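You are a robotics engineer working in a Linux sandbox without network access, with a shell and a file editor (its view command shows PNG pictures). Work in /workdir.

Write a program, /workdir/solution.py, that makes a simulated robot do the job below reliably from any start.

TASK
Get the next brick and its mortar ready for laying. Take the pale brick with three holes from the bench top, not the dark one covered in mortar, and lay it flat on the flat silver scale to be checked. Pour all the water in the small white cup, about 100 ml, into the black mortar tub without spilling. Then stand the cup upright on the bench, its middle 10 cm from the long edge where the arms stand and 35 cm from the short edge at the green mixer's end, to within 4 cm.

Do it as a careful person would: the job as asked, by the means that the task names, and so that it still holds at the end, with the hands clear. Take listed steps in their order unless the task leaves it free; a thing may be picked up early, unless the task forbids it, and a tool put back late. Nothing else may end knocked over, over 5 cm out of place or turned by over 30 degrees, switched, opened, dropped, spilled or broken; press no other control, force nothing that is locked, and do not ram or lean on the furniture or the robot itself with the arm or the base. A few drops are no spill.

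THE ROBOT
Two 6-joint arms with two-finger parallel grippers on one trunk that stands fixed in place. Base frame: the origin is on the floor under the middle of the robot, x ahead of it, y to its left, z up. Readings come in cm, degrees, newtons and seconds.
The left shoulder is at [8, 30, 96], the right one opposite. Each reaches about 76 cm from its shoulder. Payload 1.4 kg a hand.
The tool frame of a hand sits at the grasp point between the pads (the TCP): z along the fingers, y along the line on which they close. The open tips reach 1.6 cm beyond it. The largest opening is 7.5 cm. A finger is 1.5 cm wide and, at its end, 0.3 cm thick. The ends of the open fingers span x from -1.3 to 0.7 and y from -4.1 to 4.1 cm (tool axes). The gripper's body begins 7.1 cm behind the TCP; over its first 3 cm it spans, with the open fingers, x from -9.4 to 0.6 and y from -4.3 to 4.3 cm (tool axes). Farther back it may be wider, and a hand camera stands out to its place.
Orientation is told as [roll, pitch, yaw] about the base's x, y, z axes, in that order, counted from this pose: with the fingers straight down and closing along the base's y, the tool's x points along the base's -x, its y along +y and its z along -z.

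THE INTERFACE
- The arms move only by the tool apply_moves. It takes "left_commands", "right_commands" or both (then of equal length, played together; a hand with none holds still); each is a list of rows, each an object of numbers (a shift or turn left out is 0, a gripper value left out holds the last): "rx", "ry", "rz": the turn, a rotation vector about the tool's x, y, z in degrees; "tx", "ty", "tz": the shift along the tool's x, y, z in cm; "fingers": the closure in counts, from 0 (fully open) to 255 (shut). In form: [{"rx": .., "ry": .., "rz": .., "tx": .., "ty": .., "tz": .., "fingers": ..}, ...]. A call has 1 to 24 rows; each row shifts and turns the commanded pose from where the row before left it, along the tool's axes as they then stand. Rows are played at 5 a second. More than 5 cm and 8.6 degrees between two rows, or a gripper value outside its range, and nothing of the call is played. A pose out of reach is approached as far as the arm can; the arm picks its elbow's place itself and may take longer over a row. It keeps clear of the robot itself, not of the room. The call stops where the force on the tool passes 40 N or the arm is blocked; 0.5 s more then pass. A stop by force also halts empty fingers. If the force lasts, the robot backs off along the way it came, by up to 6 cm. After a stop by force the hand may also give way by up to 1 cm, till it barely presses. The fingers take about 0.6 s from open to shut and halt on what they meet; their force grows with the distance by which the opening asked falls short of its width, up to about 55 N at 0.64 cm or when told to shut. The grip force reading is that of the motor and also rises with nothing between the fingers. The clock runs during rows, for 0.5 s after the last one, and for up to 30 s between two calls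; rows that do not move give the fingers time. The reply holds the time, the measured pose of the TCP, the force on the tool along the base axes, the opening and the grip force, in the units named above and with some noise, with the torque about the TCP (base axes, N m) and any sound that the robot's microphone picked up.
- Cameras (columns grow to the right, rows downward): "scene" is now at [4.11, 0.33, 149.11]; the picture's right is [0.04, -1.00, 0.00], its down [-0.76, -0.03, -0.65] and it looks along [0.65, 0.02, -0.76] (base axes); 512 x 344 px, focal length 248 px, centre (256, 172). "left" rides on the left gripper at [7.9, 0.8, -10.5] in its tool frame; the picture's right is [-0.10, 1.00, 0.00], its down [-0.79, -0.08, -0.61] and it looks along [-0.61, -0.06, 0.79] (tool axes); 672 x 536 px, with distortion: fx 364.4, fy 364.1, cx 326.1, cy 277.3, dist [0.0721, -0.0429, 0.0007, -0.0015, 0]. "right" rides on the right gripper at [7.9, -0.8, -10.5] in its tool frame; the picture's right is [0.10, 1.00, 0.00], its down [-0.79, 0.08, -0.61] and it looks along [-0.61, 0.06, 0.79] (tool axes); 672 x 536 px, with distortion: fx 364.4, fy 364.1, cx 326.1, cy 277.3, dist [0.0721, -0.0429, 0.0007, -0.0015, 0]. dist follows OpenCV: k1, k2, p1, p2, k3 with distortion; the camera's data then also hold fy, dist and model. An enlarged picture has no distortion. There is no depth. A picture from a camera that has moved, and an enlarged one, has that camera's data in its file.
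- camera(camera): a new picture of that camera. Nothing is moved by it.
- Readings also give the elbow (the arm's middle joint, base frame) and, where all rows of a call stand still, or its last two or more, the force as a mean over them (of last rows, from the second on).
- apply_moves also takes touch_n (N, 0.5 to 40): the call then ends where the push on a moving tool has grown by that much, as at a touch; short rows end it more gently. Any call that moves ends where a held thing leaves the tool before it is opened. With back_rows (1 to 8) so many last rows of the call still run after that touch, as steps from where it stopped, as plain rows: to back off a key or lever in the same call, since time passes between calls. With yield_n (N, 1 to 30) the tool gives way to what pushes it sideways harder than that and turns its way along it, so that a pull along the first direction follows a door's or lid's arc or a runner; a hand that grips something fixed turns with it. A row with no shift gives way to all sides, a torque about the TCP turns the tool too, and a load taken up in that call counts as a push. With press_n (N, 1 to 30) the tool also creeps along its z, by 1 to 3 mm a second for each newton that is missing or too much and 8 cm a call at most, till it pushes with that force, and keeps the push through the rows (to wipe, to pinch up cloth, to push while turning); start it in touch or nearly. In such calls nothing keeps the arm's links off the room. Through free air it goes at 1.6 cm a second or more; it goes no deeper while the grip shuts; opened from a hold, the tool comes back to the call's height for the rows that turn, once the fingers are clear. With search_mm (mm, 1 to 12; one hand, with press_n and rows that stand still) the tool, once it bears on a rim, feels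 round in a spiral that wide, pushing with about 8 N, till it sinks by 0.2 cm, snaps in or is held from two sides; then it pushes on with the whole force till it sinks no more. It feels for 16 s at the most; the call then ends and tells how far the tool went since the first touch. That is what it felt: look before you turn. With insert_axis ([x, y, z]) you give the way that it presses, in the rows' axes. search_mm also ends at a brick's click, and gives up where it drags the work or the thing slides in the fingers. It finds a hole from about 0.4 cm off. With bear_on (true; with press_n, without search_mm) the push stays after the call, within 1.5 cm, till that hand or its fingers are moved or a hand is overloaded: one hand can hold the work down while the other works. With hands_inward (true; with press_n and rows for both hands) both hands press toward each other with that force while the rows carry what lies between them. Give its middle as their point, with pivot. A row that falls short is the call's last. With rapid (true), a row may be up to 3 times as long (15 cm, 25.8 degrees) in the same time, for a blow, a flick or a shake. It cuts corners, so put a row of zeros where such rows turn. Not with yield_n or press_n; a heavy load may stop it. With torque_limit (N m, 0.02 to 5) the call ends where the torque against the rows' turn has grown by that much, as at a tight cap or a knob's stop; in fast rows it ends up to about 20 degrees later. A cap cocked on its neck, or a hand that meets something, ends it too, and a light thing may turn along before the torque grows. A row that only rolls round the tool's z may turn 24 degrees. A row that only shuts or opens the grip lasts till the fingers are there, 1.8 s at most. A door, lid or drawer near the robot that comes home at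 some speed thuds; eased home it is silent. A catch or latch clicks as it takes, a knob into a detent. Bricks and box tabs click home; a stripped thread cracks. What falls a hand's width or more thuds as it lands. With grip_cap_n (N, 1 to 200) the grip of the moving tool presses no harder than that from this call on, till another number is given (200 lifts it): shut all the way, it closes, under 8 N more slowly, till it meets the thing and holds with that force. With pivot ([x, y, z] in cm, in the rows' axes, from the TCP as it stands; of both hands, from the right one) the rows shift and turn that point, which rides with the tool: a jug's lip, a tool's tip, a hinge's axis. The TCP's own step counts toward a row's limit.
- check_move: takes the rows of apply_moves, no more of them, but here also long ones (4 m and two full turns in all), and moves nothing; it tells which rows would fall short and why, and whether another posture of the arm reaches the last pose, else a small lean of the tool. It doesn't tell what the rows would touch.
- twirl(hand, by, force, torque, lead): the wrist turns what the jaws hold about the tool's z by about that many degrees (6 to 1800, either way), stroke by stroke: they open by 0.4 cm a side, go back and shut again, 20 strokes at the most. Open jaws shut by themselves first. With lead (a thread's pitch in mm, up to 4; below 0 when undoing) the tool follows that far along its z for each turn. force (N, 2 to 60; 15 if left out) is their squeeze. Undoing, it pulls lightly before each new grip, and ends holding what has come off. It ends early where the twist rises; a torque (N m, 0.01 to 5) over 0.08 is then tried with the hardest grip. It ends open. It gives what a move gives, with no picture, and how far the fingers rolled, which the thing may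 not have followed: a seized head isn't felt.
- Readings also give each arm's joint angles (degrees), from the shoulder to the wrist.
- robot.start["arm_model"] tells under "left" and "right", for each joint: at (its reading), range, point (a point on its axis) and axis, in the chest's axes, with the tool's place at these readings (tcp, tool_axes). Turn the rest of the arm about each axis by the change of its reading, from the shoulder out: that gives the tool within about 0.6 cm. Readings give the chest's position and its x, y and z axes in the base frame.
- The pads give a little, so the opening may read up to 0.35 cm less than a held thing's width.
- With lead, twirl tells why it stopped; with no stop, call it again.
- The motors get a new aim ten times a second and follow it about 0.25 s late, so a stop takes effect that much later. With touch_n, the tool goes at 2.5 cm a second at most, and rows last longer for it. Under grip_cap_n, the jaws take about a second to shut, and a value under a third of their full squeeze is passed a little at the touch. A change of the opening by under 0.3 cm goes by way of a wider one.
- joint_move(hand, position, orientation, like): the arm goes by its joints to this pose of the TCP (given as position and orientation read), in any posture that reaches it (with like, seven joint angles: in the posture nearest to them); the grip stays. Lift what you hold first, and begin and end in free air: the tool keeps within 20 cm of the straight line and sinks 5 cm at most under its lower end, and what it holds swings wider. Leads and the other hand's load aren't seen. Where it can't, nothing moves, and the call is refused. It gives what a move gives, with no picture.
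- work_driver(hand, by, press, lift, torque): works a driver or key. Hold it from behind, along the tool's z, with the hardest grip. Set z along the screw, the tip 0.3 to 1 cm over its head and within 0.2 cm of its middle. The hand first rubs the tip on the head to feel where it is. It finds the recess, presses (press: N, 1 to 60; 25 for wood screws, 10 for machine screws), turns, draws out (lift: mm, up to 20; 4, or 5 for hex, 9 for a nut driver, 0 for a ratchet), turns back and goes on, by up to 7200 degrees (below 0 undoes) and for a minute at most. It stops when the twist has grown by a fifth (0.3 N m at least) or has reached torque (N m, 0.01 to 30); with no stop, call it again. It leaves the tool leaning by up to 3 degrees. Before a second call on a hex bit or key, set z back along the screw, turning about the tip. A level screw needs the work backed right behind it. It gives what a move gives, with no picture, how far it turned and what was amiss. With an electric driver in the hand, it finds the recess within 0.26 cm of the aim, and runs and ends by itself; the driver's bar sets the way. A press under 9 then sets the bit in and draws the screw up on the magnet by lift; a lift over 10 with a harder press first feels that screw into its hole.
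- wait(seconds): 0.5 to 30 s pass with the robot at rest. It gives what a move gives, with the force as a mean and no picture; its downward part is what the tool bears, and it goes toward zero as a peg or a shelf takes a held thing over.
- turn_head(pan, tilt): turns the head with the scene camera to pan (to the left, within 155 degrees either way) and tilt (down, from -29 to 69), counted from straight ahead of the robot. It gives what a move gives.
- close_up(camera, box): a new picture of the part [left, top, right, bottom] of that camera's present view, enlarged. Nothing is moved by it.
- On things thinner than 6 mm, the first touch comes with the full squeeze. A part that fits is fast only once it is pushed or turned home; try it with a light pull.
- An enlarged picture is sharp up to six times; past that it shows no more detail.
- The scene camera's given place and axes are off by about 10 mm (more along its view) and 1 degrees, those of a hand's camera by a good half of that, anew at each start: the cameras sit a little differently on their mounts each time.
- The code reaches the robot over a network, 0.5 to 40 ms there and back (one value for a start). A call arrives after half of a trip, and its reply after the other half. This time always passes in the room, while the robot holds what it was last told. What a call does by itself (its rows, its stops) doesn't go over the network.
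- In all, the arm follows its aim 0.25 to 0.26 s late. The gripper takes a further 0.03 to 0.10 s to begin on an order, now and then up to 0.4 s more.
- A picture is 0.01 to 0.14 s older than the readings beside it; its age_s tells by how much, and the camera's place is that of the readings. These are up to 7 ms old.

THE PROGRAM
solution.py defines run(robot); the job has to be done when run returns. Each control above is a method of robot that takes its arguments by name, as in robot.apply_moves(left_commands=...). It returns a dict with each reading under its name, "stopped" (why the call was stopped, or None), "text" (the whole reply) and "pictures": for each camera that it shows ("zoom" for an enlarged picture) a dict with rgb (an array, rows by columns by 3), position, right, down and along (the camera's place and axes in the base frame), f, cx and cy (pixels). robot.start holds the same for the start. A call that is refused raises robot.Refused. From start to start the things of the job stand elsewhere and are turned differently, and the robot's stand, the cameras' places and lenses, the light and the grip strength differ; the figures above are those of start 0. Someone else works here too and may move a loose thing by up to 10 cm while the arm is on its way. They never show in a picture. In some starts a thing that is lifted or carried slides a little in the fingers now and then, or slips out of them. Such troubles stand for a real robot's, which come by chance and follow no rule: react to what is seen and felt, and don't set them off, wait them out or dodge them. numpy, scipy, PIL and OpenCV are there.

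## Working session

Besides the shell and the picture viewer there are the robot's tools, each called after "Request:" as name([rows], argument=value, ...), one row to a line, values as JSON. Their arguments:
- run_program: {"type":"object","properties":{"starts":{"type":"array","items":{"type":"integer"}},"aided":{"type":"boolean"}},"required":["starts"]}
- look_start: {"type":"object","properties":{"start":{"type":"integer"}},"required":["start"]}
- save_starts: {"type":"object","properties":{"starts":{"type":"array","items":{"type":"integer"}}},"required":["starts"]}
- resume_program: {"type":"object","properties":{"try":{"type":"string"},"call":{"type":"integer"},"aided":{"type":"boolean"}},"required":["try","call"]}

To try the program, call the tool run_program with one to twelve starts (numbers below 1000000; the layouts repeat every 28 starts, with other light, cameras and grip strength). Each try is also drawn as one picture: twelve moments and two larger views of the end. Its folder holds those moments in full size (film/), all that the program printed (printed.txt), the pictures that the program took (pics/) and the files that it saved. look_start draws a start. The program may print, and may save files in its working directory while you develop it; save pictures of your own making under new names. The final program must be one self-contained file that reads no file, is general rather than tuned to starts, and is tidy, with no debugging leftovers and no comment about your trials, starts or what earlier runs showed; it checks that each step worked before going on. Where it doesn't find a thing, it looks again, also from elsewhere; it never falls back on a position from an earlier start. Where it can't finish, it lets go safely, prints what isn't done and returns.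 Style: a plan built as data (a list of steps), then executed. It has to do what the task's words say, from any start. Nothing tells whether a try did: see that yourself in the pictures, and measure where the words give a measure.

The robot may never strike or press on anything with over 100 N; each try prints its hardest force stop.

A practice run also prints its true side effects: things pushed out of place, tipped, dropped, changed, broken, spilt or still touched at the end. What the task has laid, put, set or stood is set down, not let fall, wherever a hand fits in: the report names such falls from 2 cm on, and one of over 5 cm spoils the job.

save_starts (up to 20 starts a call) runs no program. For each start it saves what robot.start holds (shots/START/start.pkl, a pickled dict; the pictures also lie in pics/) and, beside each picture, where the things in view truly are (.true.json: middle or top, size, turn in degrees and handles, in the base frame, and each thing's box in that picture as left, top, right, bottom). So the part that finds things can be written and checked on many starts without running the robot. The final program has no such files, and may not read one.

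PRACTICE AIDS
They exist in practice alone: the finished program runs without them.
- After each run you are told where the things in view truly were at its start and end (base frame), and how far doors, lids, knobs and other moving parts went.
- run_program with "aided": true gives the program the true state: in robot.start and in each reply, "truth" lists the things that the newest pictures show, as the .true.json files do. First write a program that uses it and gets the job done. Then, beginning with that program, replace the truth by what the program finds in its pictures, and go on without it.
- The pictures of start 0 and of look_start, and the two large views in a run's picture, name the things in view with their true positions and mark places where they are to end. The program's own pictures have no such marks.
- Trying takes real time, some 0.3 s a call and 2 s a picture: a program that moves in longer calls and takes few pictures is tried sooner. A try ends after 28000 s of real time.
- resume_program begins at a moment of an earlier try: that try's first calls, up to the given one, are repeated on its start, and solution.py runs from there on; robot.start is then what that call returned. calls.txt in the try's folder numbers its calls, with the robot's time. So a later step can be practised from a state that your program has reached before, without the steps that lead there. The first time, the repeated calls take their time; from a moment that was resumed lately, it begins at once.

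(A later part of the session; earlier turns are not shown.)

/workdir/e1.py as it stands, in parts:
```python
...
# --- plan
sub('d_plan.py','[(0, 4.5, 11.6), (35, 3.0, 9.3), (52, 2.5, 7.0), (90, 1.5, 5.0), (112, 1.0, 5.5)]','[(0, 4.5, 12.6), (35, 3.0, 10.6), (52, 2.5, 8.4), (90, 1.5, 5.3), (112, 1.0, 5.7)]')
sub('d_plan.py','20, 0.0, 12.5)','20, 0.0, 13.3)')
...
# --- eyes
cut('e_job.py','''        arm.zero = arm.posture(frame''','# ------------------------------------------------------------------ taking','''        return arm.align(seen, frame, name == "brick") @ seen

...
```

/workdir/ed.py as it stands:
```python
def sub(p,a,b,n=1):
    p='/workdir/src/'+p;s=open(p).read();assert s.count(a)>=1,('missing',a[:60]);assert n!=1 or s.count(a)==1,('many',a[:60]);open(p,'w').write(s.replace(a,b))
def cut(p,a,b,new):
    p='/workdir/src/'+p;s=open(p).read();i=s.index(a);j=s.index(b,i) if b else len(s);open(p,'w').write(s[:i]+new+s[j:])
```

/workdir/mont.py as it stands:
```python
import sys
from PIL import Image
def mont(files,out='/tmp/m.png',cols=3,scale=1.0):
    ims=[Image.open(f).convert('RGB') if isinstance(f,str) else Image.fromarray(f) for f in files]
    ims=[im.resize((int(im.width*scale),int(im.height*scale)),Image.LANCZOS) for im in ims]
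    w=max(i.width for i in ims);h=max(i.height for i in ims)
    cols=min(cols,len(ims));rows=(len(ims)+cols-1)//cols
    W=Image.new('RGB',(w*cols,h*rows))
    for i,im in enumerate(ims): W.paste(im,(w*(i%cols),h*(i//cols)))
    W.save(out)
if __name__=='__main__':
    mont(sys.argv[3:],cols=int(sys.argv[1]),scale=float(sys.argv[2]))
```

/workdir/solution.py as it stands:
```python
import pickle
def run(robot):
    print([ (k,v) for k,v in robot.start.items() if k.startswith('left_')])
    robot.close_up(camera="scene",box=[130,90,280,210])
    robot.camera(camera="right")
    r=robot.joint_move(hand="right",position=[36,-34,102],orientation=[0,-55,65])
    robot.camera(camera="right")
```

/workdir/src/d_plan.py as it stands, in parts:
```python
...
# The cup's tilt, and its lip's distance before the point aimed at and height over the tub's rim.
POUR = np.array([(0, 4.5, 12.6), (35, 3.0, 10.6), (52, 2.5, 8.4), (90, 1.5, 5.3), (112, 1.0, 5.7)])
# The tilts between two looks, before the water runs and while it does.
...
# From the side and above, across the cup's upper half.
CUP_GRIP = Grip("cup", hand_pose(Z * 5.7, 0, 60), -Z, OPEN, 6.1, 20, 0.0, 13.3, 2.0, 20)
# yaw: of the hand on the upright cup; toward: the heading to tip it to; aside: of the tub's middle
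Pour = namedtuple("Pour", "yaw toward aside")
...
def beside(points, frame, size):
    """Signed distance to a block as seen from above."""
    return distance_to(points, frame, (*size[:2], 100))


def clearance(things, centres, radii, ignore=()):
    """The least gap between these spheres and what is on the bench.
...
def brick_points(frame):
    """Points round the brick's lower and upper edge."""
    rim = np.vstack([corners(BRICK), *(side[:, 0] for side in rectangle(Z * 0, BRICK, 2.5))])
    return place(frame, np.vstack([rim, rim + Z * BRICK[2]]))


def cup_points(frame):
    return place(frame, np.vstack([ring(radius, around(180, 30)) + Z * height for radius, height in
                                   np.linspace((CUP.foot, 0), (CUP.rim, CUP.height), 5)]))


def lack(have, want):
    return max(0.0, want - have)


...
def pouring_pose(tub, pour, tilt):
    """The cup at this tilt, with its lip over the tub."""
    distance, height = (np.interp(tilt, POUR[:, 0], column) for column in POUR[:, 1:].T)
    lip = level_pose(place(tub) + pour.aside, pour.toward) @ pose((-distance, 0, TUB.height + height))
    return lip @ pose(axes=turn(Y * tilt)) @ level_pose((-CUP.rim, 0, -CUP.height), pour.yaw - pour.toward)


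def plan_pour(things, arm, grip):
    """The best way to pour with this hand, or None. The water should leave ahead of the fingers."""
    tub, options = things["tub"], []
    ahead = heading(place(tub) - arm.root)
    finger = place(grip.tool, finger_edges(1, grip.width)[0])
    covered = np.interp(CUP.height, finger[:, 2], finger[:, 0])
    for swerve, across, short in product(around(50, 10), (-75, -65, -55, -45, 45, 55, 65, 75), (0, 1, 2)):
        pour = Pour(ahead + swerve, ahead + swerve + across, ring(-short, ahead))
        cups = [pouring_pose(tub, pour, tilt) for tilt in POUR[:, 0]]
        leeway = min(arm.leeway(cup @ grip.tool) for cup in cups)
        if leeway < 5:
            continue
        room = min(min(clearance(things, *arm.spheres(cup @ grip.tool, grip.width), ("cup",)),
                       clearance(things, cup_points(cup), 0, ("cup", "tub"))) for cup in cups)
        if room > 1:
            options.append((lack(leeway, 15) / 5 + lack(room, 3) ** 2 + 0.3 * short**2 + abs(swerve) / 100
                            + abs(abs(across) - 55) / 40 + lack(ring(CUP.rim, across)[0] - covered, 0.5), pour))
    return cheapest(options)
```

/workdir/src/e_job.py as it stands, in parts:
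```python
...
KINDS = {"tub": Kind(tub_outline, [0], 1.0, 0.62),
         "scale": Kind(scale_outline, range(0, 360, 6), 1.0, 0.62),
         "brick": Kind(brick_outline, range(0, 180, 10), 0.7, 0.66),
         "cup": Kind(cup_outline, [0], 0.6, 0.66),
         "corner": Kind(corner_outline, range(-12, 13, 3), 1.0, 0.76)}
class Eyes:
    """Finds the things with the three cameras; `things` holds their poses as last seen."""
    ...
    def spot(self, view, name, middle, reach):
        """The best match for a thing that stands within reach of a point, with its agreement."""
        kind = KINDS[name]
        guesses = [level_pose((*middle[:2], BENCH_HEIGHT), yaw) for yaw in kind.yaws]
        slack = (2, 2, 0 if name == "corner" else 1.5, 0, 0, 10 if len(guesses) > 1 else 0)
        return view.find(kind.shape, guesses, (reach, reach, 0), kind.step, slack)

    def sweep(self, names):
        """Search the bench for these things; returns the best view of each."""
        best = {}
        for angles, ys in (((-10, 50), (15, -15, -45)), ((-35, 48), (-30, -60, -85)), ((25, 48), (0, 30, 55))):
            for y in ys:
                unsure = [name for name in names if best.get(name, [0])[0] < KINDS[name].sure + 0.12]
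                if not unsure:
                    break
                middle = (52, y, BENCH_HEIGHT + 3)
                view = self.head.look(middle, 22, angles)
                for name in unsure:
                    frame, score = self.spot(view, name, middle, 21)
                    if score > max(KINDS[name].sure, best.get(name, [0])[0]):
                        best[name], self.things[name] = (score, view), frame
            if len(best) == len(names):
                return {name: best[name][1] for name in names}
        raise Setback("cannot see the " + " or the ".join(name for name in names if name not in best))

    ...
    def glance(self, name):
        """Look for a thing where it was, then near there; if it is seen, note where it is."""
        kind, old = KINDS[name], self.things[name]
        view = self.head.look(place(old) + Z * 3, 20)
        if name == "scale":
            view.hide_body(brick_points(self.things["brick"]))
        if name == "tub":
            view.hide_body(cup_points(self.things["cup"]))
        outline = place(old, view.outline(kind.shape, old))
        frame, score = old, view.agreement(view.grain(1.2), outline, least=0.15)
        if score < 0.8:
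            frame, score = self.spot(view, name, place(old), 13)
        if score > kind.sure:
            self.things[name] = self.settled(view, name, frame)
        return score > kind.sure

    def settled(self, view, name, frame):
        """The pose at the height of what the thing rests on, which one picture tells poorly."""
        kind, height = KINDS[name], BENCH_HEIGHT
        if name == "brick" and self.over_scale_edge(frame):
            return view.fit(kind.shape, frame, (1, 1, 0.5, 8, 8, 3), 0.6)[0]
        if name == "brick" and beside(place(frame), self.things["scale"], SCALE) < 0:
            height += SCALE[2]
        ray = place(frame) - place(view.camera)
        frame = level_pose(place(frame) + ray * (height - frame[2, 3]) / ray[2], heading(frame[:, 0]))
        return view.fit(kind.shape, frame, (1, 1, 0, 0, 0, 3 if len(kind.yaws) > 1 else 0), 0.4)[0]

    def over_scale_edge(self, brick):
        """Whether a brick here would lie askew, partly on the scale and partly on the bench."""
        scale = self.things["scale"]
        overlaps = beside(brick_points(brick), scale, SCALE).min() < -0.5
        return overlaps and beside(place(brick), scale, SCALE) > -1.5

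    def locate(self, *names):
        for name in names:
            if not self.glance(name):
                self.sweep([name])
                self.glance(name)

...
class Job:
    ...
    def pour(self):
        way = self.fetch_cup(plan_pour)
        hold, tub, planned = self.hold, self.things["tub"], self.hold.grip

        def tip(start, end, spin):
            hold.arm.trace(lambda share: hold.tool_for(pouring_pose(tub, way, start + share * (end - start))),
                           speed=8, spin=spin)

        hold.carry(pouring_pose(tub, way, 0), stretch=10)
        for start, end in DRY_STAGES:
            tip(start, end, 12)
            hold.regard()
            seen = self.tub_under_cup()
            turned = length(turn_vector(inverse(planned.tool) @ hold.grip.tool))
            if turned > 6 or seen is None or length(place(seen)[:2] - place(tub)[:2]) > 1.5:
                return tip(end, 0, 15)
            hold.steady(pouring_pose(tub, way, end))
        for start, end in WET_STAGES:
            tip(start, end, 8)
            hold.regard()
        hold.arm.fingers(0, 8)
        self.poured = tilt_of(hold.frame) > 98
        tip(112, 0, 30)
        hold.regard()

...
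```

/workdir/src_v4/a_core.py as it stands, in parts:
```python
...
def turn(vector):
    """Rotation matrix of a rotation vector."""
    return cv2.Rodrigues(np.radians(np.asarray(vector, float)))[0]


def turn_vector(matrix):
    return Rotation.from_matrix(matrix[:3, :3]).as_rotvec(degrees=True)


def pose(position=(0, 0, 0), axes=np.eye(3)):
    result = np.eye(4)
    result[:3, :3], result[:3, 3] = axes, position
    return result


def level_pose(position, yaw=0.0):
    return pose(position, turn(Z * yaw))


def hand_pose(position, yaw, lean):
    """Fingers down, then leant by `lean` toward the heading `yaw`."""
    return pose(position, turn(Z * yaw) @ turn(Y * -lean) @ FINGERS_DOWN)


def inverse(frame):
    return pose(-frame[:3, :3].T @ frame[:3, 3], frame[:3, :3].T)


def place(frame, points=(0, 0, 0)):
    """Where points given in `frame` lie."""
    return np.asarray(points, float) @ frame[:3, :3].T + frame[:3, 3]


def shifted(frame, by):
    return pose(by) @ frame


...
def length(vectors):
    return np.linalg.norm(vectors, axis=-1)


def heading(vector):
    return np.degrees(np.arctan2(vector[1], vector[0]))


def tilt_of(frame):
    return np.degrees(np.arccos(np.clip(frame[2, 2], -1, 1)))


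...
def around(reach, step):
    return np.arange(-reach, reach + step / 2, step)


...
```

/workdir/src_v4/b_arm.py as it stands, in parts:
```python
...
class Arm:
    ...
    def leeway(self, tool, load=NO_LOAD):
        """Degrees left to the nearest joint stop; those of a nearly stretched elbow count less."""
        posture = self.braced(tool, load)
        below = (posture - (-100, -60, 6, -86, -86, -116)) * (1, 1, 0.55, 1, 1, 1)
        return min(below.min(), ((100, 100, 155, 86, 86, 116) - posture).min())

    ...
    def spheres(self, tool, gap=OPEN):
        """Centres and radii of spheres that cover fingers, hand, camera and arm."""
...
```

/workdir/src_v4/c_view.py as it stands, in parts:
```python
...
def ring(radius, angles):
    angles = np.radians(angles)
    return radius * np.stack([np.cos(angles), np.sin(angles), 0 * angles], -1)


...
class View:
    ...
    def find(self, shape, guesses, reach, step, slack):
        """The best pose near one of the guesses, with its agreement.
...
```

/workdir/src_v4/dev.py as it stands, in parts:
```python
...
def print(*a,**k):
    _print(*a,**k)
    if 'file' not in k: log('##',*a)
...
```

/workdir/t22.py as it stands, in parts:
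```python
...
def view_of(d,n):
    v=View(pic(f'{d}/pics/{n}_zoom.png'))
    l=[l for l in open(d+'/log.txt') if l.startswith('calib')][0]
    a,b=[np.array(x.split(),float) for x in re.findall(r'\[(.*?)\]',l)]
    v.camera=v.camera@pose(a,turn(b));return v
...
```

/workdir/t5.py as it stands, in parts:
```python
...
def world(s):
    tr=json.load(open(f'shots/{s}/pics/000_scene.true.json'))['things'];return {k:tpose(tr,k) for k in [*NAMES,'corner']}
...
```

Request:
resume_program(try="045_start197", call=146)

```text
start 197: the program ran to its end; ended at 206 s after 4 calls; force stops 0; side effects: dosing cup tipped; dosing cup is still touched; mortar tub is still touched; picture: runs/049_start197/film.png
truly, at the start (base frame, cm): chipped brick middle [48.1, -49.0, 90.8], turned 99.0 degrees; kitchen scale middle [51.0, -18.2, 88.9], turned -90.0 degrees; dosing cup middle [36.6, 9.1, 92.3], turned 44.0 degrees; mortar tub middle [55.0, 1.8, 92.8], turned -90.0 degrees; bench front strip top [45.5, -28.0, 88.0], turned -90.0 degrees; gauging trowel middle [43.0, -80.5, 90.8], turned -90.0 degrees; top tool chest drawer middle [50.2, 11.5, 64.6], slid to 0.0 (shut 0.0, open 37.5); belt direction switch middle [71.7, -60.6, 94.4], turned to -35.0 degrees (shut -35.0, open 35.0); measuring jug middle [68.0, 9.8, 95.2], turned 90.0 degrees; belt speed switch middle [71.7, -67.2, 94.4], turned to -35.0 degrees (shut -35.0, open 35.0)
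truly, at the end (base frame, cm): chipped brick middle [51.3, -18.8, 92.6], turned 90.0 degrees; kitchen scale middle [51.0, -18.2, 88.9], turned -90.0 degrees; dosing cup middle [53.2, 6.4, 107.6], turned -87.0 degrees; mortar tub middle [55.0, 1.8, 92.8], turned -90.0 degrees; bench front strip top [45.5, -28.0, 88.0], turned -90.0 degrees; kitchen scale tare button middle [42.3, -24.7, 89.9], slid to -0.0 (shut 0.0, open 0.2); measuring jug middle [68.0, 9.8, 95.2], turned 90.0 degrees; mixer switch middle [66.6, 41.0, 115.7], turned to -60.0 degrees (shut -60.0, open 60.0); top tool chest drawer middle [50.2, 11.5, 64.6], slid to 0.0 (shut 0.0, open 37.5); gauging trowel middle [43.0, -80.5, 90.8], turned -90.0 degrees; mixer paddle middle [74.0, 41.0, 97.7], turned to -0.0 degrees (shut 0.0, open 360.0); mixing bowl middle [74.0, 41.0, 96.5], turned -90.0 degrees; belt direction switch middle [71.7, -60.6, 94.4], turned to -35.0 degrees (shut -35.0, open 35.0)
truly, parts that move: top tool chest drawer slides from 0 (shut) to 375 (open) mm: 0 at the start, 0 to 0 on the way, 0 at the end; belt direction switch turns from -35 (shut) to 35 (open) degrees: -35 at the start, -35 to -35 on the way, -35 at the end; belt speed switch turns from -35 (shut) to 35 (open) degrees: -35 at the start, -35 to -35 on the way, -35 at the end; mixer switch turns from -60 (shut) to 60 (open) degrees: -60 at the start, -60 to -60 on the way, -60 at the end; belt start button slides from 0 (shut) to 4 (open) mm: -0 at the start, -0 to -0 on the way, -0 at the end; mixer paddle turns from 0 (shut) to 360 (open) degrees: -0 at the start, -0 to -0 on the way, -0 at the end; belt stop button slides from 0 (shut) to 4 (open) mm: -0 at the start, -0 to -0 on the way, -0 at the end; kitchen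 scale tare button slides from 0 (shut) to 2 (open) mm: -0 at the start, -0 to -0 on the way, -0 at the end
[('left_position', [54.53, 3.48, 105.74]), ('left_orientation', [86.8, 29.7, -66.1]), ('left_wrist_force', [0.4, -0.3, 1.7]), ('left_mean force', [0.71, -0.64, 2.62]), ('left_wrist_torque', [-0.06, 0.12, -0.05]), ('left_finger_gap', 6.04), ('left_grip_force', 17.1), ('left_joint angles', [46.6, 44.2, 0.0, 81.5, -26.5, 161.9, -111.1]), ('left_elbow', [19.99, 15.21, 115.08])]
```

```bash
cd /workdir && ls runs/049_start197/pics/*.png; python3 mont.py 2 1.1 $(ls runs/049_start197/pics/*zoom.png | tail -1) $(ls runs/049_start197/pics/*right.png | tail -1)
```

```text
runs/049_start197/pics/178_zoom.png
runs/049_start197/pics/179_right.png
runs/049_start197/pics/181_right.png
```

View /tmp/m.png

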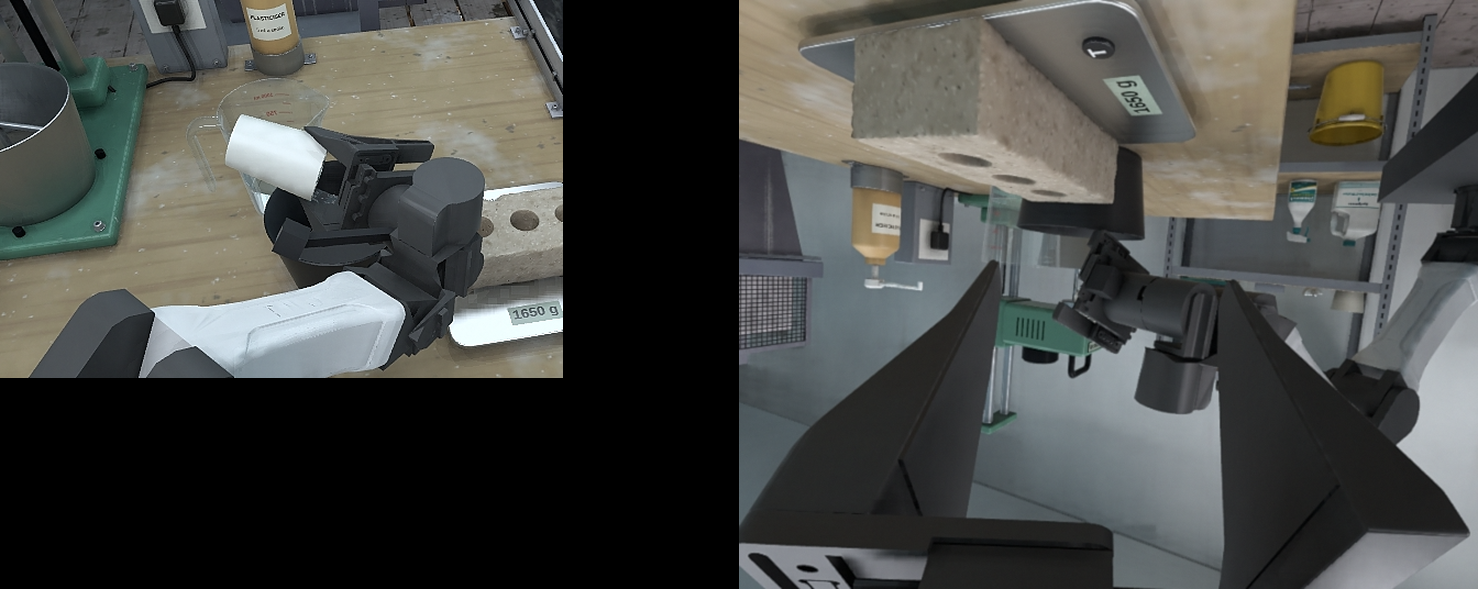

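```bash
cd /workdir && python3 - <<'E'
from ed import *
P='d_plan.py';J='e_job.py'
sub(P,'(35, 3.0, 10.6), (52, 2.5, 8.4), (90, 1.5, 5.3), (112, 1.0, 5.7)','(35, 3.0, 10.8), (52, 2.5, 8.8), (90, 1.5, 5.7), (112, 1.0, 7.0)')
sub(P,'13.3, 2.0, 20)','13.3, 1.3, 20)')
sub(P,'''        if room > 1:
            options.append((lack(leeway, 15) / 5 + lack(room, 3) ** 2''','''        if room > 2:
            options.append((lack(leeway, 15) / 5 + lack(room, 3) ** 2''')
sub(P,'''    tub, options = things["tub"], []
''','''    if grip.tool[2, 3] > CUP_GRIP.tool[2, 3] + grip.slack:
        return None
    tub, options = things["tub"], []
''')
sub(J,'''            turned = length(turn_vector(inverse(planned.tool) @ hold.grip.tool))
            if turned > 6 or seen''','''            change = inverse(planned.tool) @ hold.grip.tool
            slid = length(place(change)) > 1 or length(turn_vector(change)) > 6
            if slid or seen''')
sub(J,'''    def sweep(self, names):''','''    def spot_leaning_brick(self, view, middle, reach):
        """Like `spot`, for a brick that may lie askew, such as on the scale's edge."""
        guesses = [level_pose((*middle[:2], BENCH_HEIGHT + 1), yaw) @ pose(axes=turn((roll, pitch, 0)))
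                   for yaw, roll, pitch in product(KINDS["brick"].yaws, (0, -9, 9, -18, 18), (0, -6, 6))]
        return view.find(brick_outline, guesses, (reach, reach, 0), KINDS["brick"].step, (2, 2, 1, 5, 5, 10))

    def sweep(self, names):''')
sub(J,'''            frame, score = self.spot(view, name, place(old), 13)
''','''            found = [self.spot(view, name, place(old), 13)]
            if name == "brick":
                found.append(self.spot_leaning_brick(view, place(old), 13))
            frame, score = max(found, key=lambda match: match[1])
''')
cut(J,'    def settled(','    def locate(','''    def settled(self, view, name, frame):
        """The pose at the height of what the thing rests on, which one picture tells poorly."""
        kind, height, ray = KINDS[name], BENCH_HEIGHT, place(frame) - place(view.camera)
        if name == "brick" and tilt_of(frame) > 2.5 and self.over_scale_edge(frame):
            return shifted(frame, ray * (height - brick_points(frame)[:, 2].min()) / ray[2])
        if name == "brick" and beside(place(frame), self.things["scale"], SCALE) < 0:
            height += SCALE[2]
        frame = level_pose(place(frame) + ray * (height - frame[2, 3]) / ray[2], heading(frame[:, 0]))
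        return view.fit(kind.shape, frame, (1, 1, 0, 0, 0, 3 if len(kind.yaws) > 1 else 0), 0.4)[0]

    def over_scale_edge(self, brick):
        """Whether a brick here might lie askew, partly on the scale and partly on the bench."""
        scale = self.things["scale"]
        return beside(brick_points(brick), scale, SCALE).min() < 1.5 and beside(place(brick), scale, SCALE) > -1.5

''')
sub(J,'''        if name == "brick" and self.over_scale_edge(frame):
            return seen
''','')
E
cat > t23.py <<'E'
from t22 import *
import types
cases=[('runs/045_start199','055',(57,-30)),('runs/045_start199','079',(58,-34))]
for d in sorted(glob.glob('runs/045_*'))[:6]:
    l=[l for l in open(d+'/log.txt') if l.startswith('== take brick')][0]
    mid=np.array(re.findall(r'\[(.*?)\]',l)[1].split(),float)[:2]
    fs=sorted(glob.glob(d+'/pics/*.png'));i=[k for k,f in enumerate(fs) if k>3 and 'zoom' not in f][0]
    cases.append((d,fs[i-2].split('/')[-1][:3],mid));cases.append((d,fs[i-2].split('/')[-1][:3],mid+(0,26)))
for d,n,mid in cases:
    v=view_of(d,n);t=time.time();g,s=Eyes.spot_leaning_brick(None,v,mid,13)
    print(d[-3:],n,'%.2f'%s,place(g,Z*2.8),'tilt %.1f'%tilt_of(g),'%.1fs'%(time.time()-t))
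E
python3 t23.py
cat > t24.py <<'E'
from t5 import *
from multiprocessing import Pool
def one(c):
    th=world(6);x,y=c;th['corner']=level_pose((37.5,y+45,88));th['tub']=level_pose((x,y,88));th['scale']=level_pose((56,y-20,88));th['brick']=level_pose((56,y-20,89.7),90)
    out=''
    for g in (CUP_GRIP,CUP_GRIP._replace(tool=hand_pose((.4,0,5.95),0,58.5))):
        best=None
        for a in arms:
            w=plan_pour(th,a,g)
            if w:
                cups=[pouring_pose(th['tub'],w,t) for t in POUR[:,0]]
                best=best or '%s%2.0f/%.1f'%(a.side[0],min(a.leeway(c@g.tool) for c in cups),min(min(clearance(th,*a.spheres(c@g.tool,6.1),('cup',)),clearance(th,cup_points(c),0,('cup','tub'))) for c in cups))
        out+=(best or '  --   ')+' '
    return out
if __name__=='__main__':
    ys=(-12,-4,0,4,12,20)
    for x in (50,55,60,63,65):
        print(x,'| '.join(Pool().map(one,[(x,y) for y in ys])))
E
python3 t24.py
```

```text
199 055 0.84 [ 52.86 -33.12  91.59] tilt 4.2 7.5s
199 079 0.81 [ 53.3  -33.94  91.57] tilt 12.5 6.9s
196 029 0.86 [ 58.75 -31.56  90.99] tilt 0.9 7.0s
196 029 0.27 [47.67 -6.72 91.48] tilt 20.0 7.1s
197 030 0.86 [ 47.94 -48.68  91.13] tilt 0.5 6.9s
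197 030 0.37 [ 38.8  -16.87  91.45] tilt 24.3 7.0s
198 031 0.84 [ 45.76 -53.91  91.08] tilt 0.3 7.6s
198 031 0.31 [ 43.54 -28.19  91.59] tilt 11.0 6.1s
199 029 0.84 [ 52.06 -35.16  91.11] tilt 1.6 5.8s
199 029 0.31 [ 43.6  -12.74  91.4 ] tilt 16.3 5.6s
200 031 0.85 [ 54.84 -40.25  91.8 ] tilt 3.8 6.1s
200 031 0.36 [ 43.86 -13.97  91.41] tilt 12.6 5.7s
201 029 0.88 [ 45.39 -30.16  90.97] tilt 0.6 6.3s
201 029 0.31 [51.26 -8.08 91.05] tilt 18.0 6.0s
50 l14/3.6 l13/3.2 | l19/4.4 l16/3.9 | l19/4.4 l17/3.9 | l18/4.4 l17/3.9 | l17/4.4 l16/3.9 | l16/4.4 l15/3.9 
55 r18/4.4 r17/3.9 | l14/3.6 l13/3.2 | l16/4.5 l14/3.2 | l19/4.4 l16/3.9 | l18/4.4 l17/3.9 | l18/4.4 l16/3.9 
60 r15/3.8 r15/3.9 | r13/3.6 r13/3.2 | l10/2.9 l 9/3.2 | l14/3.5 l12/3.2 | l15/3.2 l15/3.3 | l19/4.4 l17/3.9 
63 r14/3.1 r13/2.4 | r10/3.0   --    |   --      --    | l 7/3.7   --    | l14/2.6 l13/3.0 | l15/3.5 l13/2.5 
65 r14/2.2 r 6/2.8 |   --      --    |   --      --    |   --      --    | l 7/2.2 l 6/2.8 | l14/2.3 l13/2.5 
```

```bash
cd /workdir && python3 - <<'E'
from ed import *
P='d_plan.py';J='e_job.py'
sub(P,'''    for swerve, across, short in product(around(50, 10), (-75, -65, -55, -45, 45, 55, 65, 75), (0, 1, 2)):
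        pour = Pour(ahead + swerve, ahead + swerve + across, ring(-short, ahead))''','''    for swerve, side, across, short in product(around(50, 10), (-1, 1), range(45, 100, 10), range(4)):
        pour = Pour(ahead + swerve, ahead + swerve + side * across, ring(-short, ahead))''')
sub(P,'abs(abs(across) - 55) / 40','abs(across - 55) / 40')
sub(J,'''        return view.find(brick_outline, guesses, (reach, reach, 0), KINDS["brick"].step, (2, 2, 1, 5, 5, 10))
''','''        frame, _ = view.find(brick_outline, guesses, (reach, reach, 0), 0.9, (2, 2, 1, 9, 9, 10))
        return view.fit(brick_outline, frame, (1, 1, 1, 9, 9, 3), 0.5)
''')
sub(J,'''            found = [self.spot(view, name, place(old), 13)]
            if name == "brick":
                found.append(self.spot_leaning_brick(view, place(old), 13))
            frame, score = max(found, key=lambda match: match[1])
''','''            frame, score = self.spot(view, name, place(old), 13)
            if name == "brick" and (score < 0.75 or self.over_scale_edge(frame)):
                leaning = self.spot_leaning_brick(view, place(old), 13)
                frame, score = leaning if leaning[1] > score else (frame, score)
''')
E
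python3 t23.py | awk 'NR<=2||NR%2==1'; time python3 t24.py
```

```text
199 055 0.85 [ 52.83 -33.08  91.62] tilt 4.9 3.3s
199 079 0.81 [ 53.29 -33.93  91.57] tilt 12.8 3.2s
196 029 0.87 [ 59.33 -31.89  90.42] tilt 1.2 3.1s
197 030 0.86 [ 48.27 -49.03  90.74] tilt 0.8 3.3s
198 031 0.84 [ 46.04 -54.27  90.73] tilt 0.2 3.4s
199 029 0.85 [ 52.32 -35.3   90.84] tilt 0.5 3.3s
200 031 0.84 [ 56.1  -40.97  90.68] tilt 1.0 3.1s
201 029 0.87 [ 45.51 -30.25  90.8 ] tilt 0.7 5.1s
50 l14/3.6 l13/3.2 | l19/4.4 l16/3.9 | l19/4.4 l17/3.9 | l18/4.4 l17/3.9 | l17/4.4 l16/3.9 | l16/4.4 l15/3.9 
55 r18/4.4 r17/3.9 | l14/3.6 l13/3.2 | l16/4.5 l14/3.2 | l19/4.4 l16/3.9 | l18/4.4 l17/3.9 | l18/4.4 l16/3.9 
60 r15/3.8 r15/3.9 | l 9/3.8 r13/3.2 | l10/2.9 l 9/3.2 | l14/3.5 l12/3.2 | l15/3.2 l15/3.3 | l19/4.4 l17/3.9 
63 r14/3.1 r13/2.4 | r10/3.0 r 9/3.2 | r 6/3.3   --    | l 7/3.7 l 9/2.5 | l14/2.6 l13/3.0 | l15/3.5 l13/2.5 
65 r14/2.2 r 6/2.8 | r 6/2.1   --    |   --      --    |   --      --    | l 7/2.2 l 6/2.8 | l14/2.3 l13/2.5 
real	0m35.689s
user	1m6.418s
sys	0m0.184s
```

```bash
cd /workdir && cat build.sh && wc -l src/*.py && cat x_edge.py && ls runs | tail -30
```

```text
#!/bin/sh
cd /workdir
if [ "$1" = final ]; then cat src/[a-e]_*.py > solution.py; else cat src/[a-e]_*.py src/dev.py $1 > solution.py; fi
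python3 -m py_compile solution.py
   86 src/a_core.py
  191 src/b_arm.py
  339 src/c_view.py
  262 src/d_plan.py
   55 src/dev.py
  505 src/e_job.py
 1438 total

_oldplaces=brick_places
def brick_places(things):
    if _J.get('edge'): return _oldplaces(things)
    c=place(things['scale'])
    k=int(abs(c[1]))%3
    off,yaw=[((2,-12.5),90),((2,-11.3),20),((3,-13.5),60)][k]
    return [(0,level_pose(c+(*off,1.7),yaw))]
_wrap(Job,'put',lambda s,r,spot:_J.update(edge=1))
PLAN=PLAN[:2]
036_start24
036_start25
036_start26
036_start27
037_start18
038_start18
039_start18
040_start18
041_start18
042_start18
043_start18
043_start46
044_start18
044_start46
045_start196
045_start197
045_start198
045_start199
045_start200
045_start201
045_start202
045_start203
045_start204
045_start205
045_start206
045_start207
046_start197
047_start197
048_start197
049_start197
```

```bash
cd /workdir && cat src/a_core.py src/b_arm.py
```

```text
"""Lay the pale brick on the scale, pour the cup into the mortar tub, stand the cup at its place.

Lengths are in cm and angles in degrees. A pose is a 4x4 matrix in the base frame; the pose of
a thing has its origin in the middle of its underside.
"""
from collections import namedtuple
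from contextlib import suppress
from itertools import product

import cv2
import numpy as np
from scipy.optimize import least_squares
from scipy.spatial.transform import Rotation

# ---------------------------------------------------------------------------------- geometry

X, Y, Z = np.eye(3)
FINGERS_DOWN = np.diag([-1.0, 1.0, -1.0])


def turn(vector):
    """Rotation matrix of a rotation vector."""
    return cv2.Rodrigues(np.radians(np.asarray(vector, float)))[0]


def turn_vector(matrix):
    return Rotation.from_matrix(matrix[:3, :3]).as_rotvec(degrees=True)


def pose(position=(0, 0, 0), axes=np.eye(3)):
    result = np.eye(4)
    result[:3, :3], result[:3, 3] = axes, position
    return result


def level_pose(position, yaw=0.0):
    return pose(position, turn(Z * yaw))


def hand_pose(position, yaw, lean):
    """Fingers down, then leant by `lean` toward the heading `yaw`."""
    return pose(position, turn(Z * yaw) @ turn(Y * -lean) @ FINGERS_DOWN)


def inverse(frame):
    return pose(-frame[:3, :3].T @ frame[:3, 3], frame[:3, :3].T)


def place(frame, points=(0, 0, 0)):
    """Where points given in `frame` lie."""
    return np.asarray(points, float) @ frame[:3, :3].T + frame[:3, 3]


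def shifted(frame, by):
    return pose(by) @ frame


def between(a, b, share):
    return pose(place(a) + share * (place(b) - place(a)),
                a[:3, :3] @ turn(share * turn_vector(inverse(a) @ b)))


def length(vectors):
    return np.linalg.norm(vectors, axis=-1)


def heading(vector):
    return np.degrees(np.arctan2(vector[1], vector[0]))


def tilt_of(frame):
    return np.degrees(np.arccos(np.clip(frame[2, 2], -1, 1)))


def grid(*axes):
    return np.stack(np.meshgrid(*axes, indexing="ij"), -1).reshape(-1, len(axes))


def around(reach, step):
    return np.arange(-reach, reach + step / 2, step)


class Setback(Exception):
    """A step did not work out; it may be tried again."""


# -------------------------------------------------------------------------------------- arms

OPEN, SHUT = 7.5, 0.8
STIFFNESS = np.array([140, 140, 140, 17.5, 17.5, 17.5])  # N cm per degree, shoulder to wrist
Load = namedtuple("Load", "weight centre")          # newtons, at a point of the tool frame
NO_LOAD = Load(0.0, np.zeros(3))
MOST_DROOP = 10.9       # a tool that hangs much farther below its aim counts as blocked


class Arm:
    """Kinematics and motion of one arm.

    A posture is (swing, shoulder, elbow, wrist pitch, wrist tilt, roll), counted alike for both
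    arms from the stretched, upright arm. `aim` follows the pose that the motors were told; the
    soft joints leave the tool short of it, the more so under a load. `zero` is how far the true
    posture lies from the one that is read, as the hand's camera has shown it.
    """

    def __init__(self, robot, side):
        self.robot, self.side, self.reply = robot, side, robot.start
        self.outward = 1 if side == "left" else -1
        model = robot.start["arm_model"][side]
        points, axes = np.array(model["point"]), np.array(model["axis"])
        wrist = points[5] + axes[5] * ((points[6] - points[5]) @ axes[5])
        self.root = np.append(points[0, :2], points[1, 2]) + robot.start["chest position"]
        self.offset = length((points[1] - points[0])[:2])
        self.links = length(np.diff([points[1], points[3], points[4], wrist], axis=0))
        self.wrist = self.reading[:3, :3].T @ (wrist - model["tcp"])
        self.aim, self.load, self.zero = self.reading, NO_LOAD, np.zeros(6)

    @property
    def reading(self):
        angles = self.reply[self.side + "_orientation"]
        axes = Rotation.from_euler("xyz", angles, degrees=True).as_matrix() @ FINGERS_DOWN
        return pose(self.reply[self.side + "_position"], axes)

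    @property
    def pose(self):
        return self.chain(self.posture(self.reading) + self.zero)[0]

    @property
    def gap(self):
        return self.reply[self.side + "_finger_gap"]

    def posture(self, tool):
        """The posture for a tool pose; out of reach, the stretched arm that points to it."""
        wrist = place(tool, self.wrist) - self.root
        swing = heading(wrist)
        rest = turn(Z * -swing) @ tool[:3, :3] @ FINGERS_DOWN
        pitch = np.pi + np.arctan2(rest[0, 2], rest[2, 2])
        tilt, roll = -np.arcsin(np.clip(rest[1, 2], -1, 1)), np.arctan2(rest[1, 0], rest[1, 1])
        upper, fore, last = self.links
        out = length(wrist[:2]) - self.offset - last * np.sin(pitch)
        up = wrist[2] - last * np.cos(pitch)
        elbow = np.arccos(np.clip((out**2 + up**2 - upper**2 - fore**2) / (2 * upper * fore), -1, 1))
        shoulder = np.arctan2(out, up) - np.arctan2(fore * np.sin(elbow), upper + fore * np.cos(elbow))
        return np.append(swing, np.degrees([shoulder, elbow, pitch - shoulder - elbow, tilt, roll]))

    def chain(self, posture):
        """The tool pose of a posture, with a point on each joint's axis and these axes."""
        axes, point = np.eye(3), self.root
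        steps = [X * self.offset, *np.outer(self.links, Z), np.zeros(3), np.zeros(3)]
        joints, directions = [], []
        for angle, axis, step in zip(posture, (Z, Y, Y, Y, -X, -Z), steps):
            joints.append(point)
            directions.append(axes @ axis)
            axes = axes @ turn(axis * angle)
            point = point + axes @ step
        return pose(point - axes @ self.wrist, axes), np.array(joints), np.array(directions)

    def sag(self, posture, load):
        """How far each joint gives under a load."""
        tool, joints, directions = self.chain(posture)
        moments = np.cross(place(tool, load.centre) - joints, -load.weight * Z)
        return np.sum(moments * directions, axis=1) / STIFFNESS

    def braced(self, tool, load):
        """The posture to ask for so that the loaded tool comes to this pose."""
        posture = self.posture(tool)
        return posture - self.sag(posture, load) if load.weight else posture

    def leeway(self, tool, load=NO_LOAD):
        """Degrees left to the nearest joint stop; those of a nearly stretched elbow count less."""
        posture = self.braced(tool, load)
        below = (posture - (-100, -60, 6, -86, -86, -116)) * (1, 1, 0.55, 1, 1, 1)
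        return min(below.min(), ((100, 100, 155, 86, 86, 116) - posture).min())

    def droop(self, tool, load):
        """How far the loaded tool hangs below its aim here; infinite if that aim is out of reach."""
        aim = self.chain(self.braced(tool, load))[0]
        return length(place(aim) - place(tool)) if self.leeway(tool, load) > 2 else np.inf

    def align(self, seen, true, yaw_counts):
        """Set `zero` so that a thing seen from the hand has its true pose; returns the correction."""
        before, read = self.pose, self.posture(self.reading)

        def misfit(zero):
            miss = inverse(true) @ self.chain(read + zero)[0] @ inverse(before) @ seen
            return np.concatenate([place(miss) / 0.12, turn_vector(miss) * (1, 1, yaw_counts) / 0.6, zero / 2])

        self.zero = least_squares(misfit, self.zero, method="lm").x
        return self.pose @ inverse(before)

    def spheres(self, tool, gap=OPEN):
        """Centres and radii of spheres that cover fingers, hand, camera and arm."""
        half = gap / 2
        hand = [(8.8, 0.8 * self.outward, -11.7, 2.3), (3, 0, -12.5, 2), (-4.3, 0, -13, 3.6)]
        for side in (-1, 1):
            hand += [(-0.1, side * (half + 0.2), 0.8, 0.8), (-0.7, side * (half + 0.4), -1.5, 1.4),
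                     (-1.8, side * (half + 0.8), -4.6, 2.4), (-2.2, side * 3, -8.7, 3),
                     (-6.4, side * 3, -8.7, 3)]
        hand = np.array(hand)
        joints = self.chain(self.posture(tool))[1]
        limb = np.vstack([np.linspace(joints[1], joints[2], 6), np.linspace(joints[2], joints[3], 7),
                          joints[4]])
        return np.vstack([place(tool, hand[:, :3]), limb]), np.append(hand[:, 3], [4.5] * len(limb))

    def follow(self, aims, gap=None, **options):
        """Send the aim through these poses, one a row."""
        for first in range(0, len(aims), 24):
            batch, rows = aims[first:first + 24], []
            for before, after in zip([self.aim] + batch, batch):
                step = inverse(before) @ after
                numbers = map(float, [*place(step), *turn_vector(step)])
                rows.append(dict(zip(("tx", "ty", "tz", "rx", "ry", "rz"), numbers)))
                if gap is not None:
                    rows[-1]["fingers"] = round(255 * (1 - gap / OPEN))
            self.reply = self.robot.apply_moves(**{self.side + "_commands": rows}, **options)
            self.aim = batch[-1]
            short = [text for name, text in self.reply.items() if "out of reach" in name]
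            if self.reply["stopped"] or short:
                reason = self.reply["stopped"] or short[0]
                self.reply = self.robot.wait(seconds=0.5)
                if self.gap < SHUT or "blocked" in reason:
                    self.load = NO_LOAD
                self.aim = self.chain(self.braced(self.reading, self.load))[0]
                with suppress(self.robot.Refused):
                    self.jump(self.aim)
                raise Setback(f"the {self.side} arm stopped: {reason}")

    def trace(self, path, speed=12.0, spin=35.0, gap=None, keep_lead=False):
        """Ease the tool along `path`, a function from 0..1 to poses, within these top speeds.

        The aim's present lead over the path's start fades out on the way, unless it is kept.
        """
        def aim(share):
            offset = lead if keep_lead else (1 - share) * lead - share * self.zero
            return self.chain(self.braced(path(share), self.load) + offset)[0]

        lead = self.posture(self.aim) - self.braced(path(0), self.load)
        shares = np.linspace(0, 1, 25)
        probes = [aim(share) for share in shares]
        steps = [inverse(a) @ b for a, b in zip(probes, probes[1:])]
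        times = np.cumsum([0] + [max(length(place(step)) / speed, length(turn_vector(step)) / spin, 1e-6)
                                 for step in steps])
        count = int(5 * times[-1]) + 4
        pace = np.minimum(np.minimum(np.arange(count), np.arange(count)[::-1]) + 1, 4)
        moments = np.cumsum(pace) / pace.sum() * times[-1]
        self.follow([aim(share) for share in np.interp(moments, times, shares)], gap)

    def swing(self, tool, **how):
        """Go to a pose with all joints turning evenly."""
        start, end = self.posture(self.pose), self.posture(tool)
        self.trace(lambda share: self.chain(start + share * (end - start))[0], **how)

    def slide(self, tool, **how):
        """Go to a pose in a straight line."""
        start = self.pose
        self.trace(lambda share: between(start, tool, share), **how)

    def nudge(self, tool, speed=4.0, **how):
        """Move the aim by just what the tool lacks to this pose."""
        self.slide(tool, speed=speed, keep_lead=True, **how)

    def jump(self, aim):
        """Leave the way to the robot. Unlike rows, this also tells the aim anew after a stop."""
        angles = Rotation.from_matrix(aim[:3, :3] @ FINGERS_DOWN).as_euler("xyz", degrees=True)
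        joints = self.reply[self.side + "_joint angles"]
        self.reply = self.robot.joint_move(hand=self.side, position=place(aim).tolist(),
                                           orientation=angles.tolist(), like=joints)
        self.aim = self.reading if self.reply["stopped"] else aim

    def fingers(self, gap, rows=4, **options):
        self.follow([self.aim] * rows, gap, **options)

    def rest_pose(self):
        """Swung out to the side, where it hides nothing from the head."""
        swing = 62 * self.outward
        return hand_pose(self.root + turn(Z * swing) @ (34, 0, 8), swing, 30)
```

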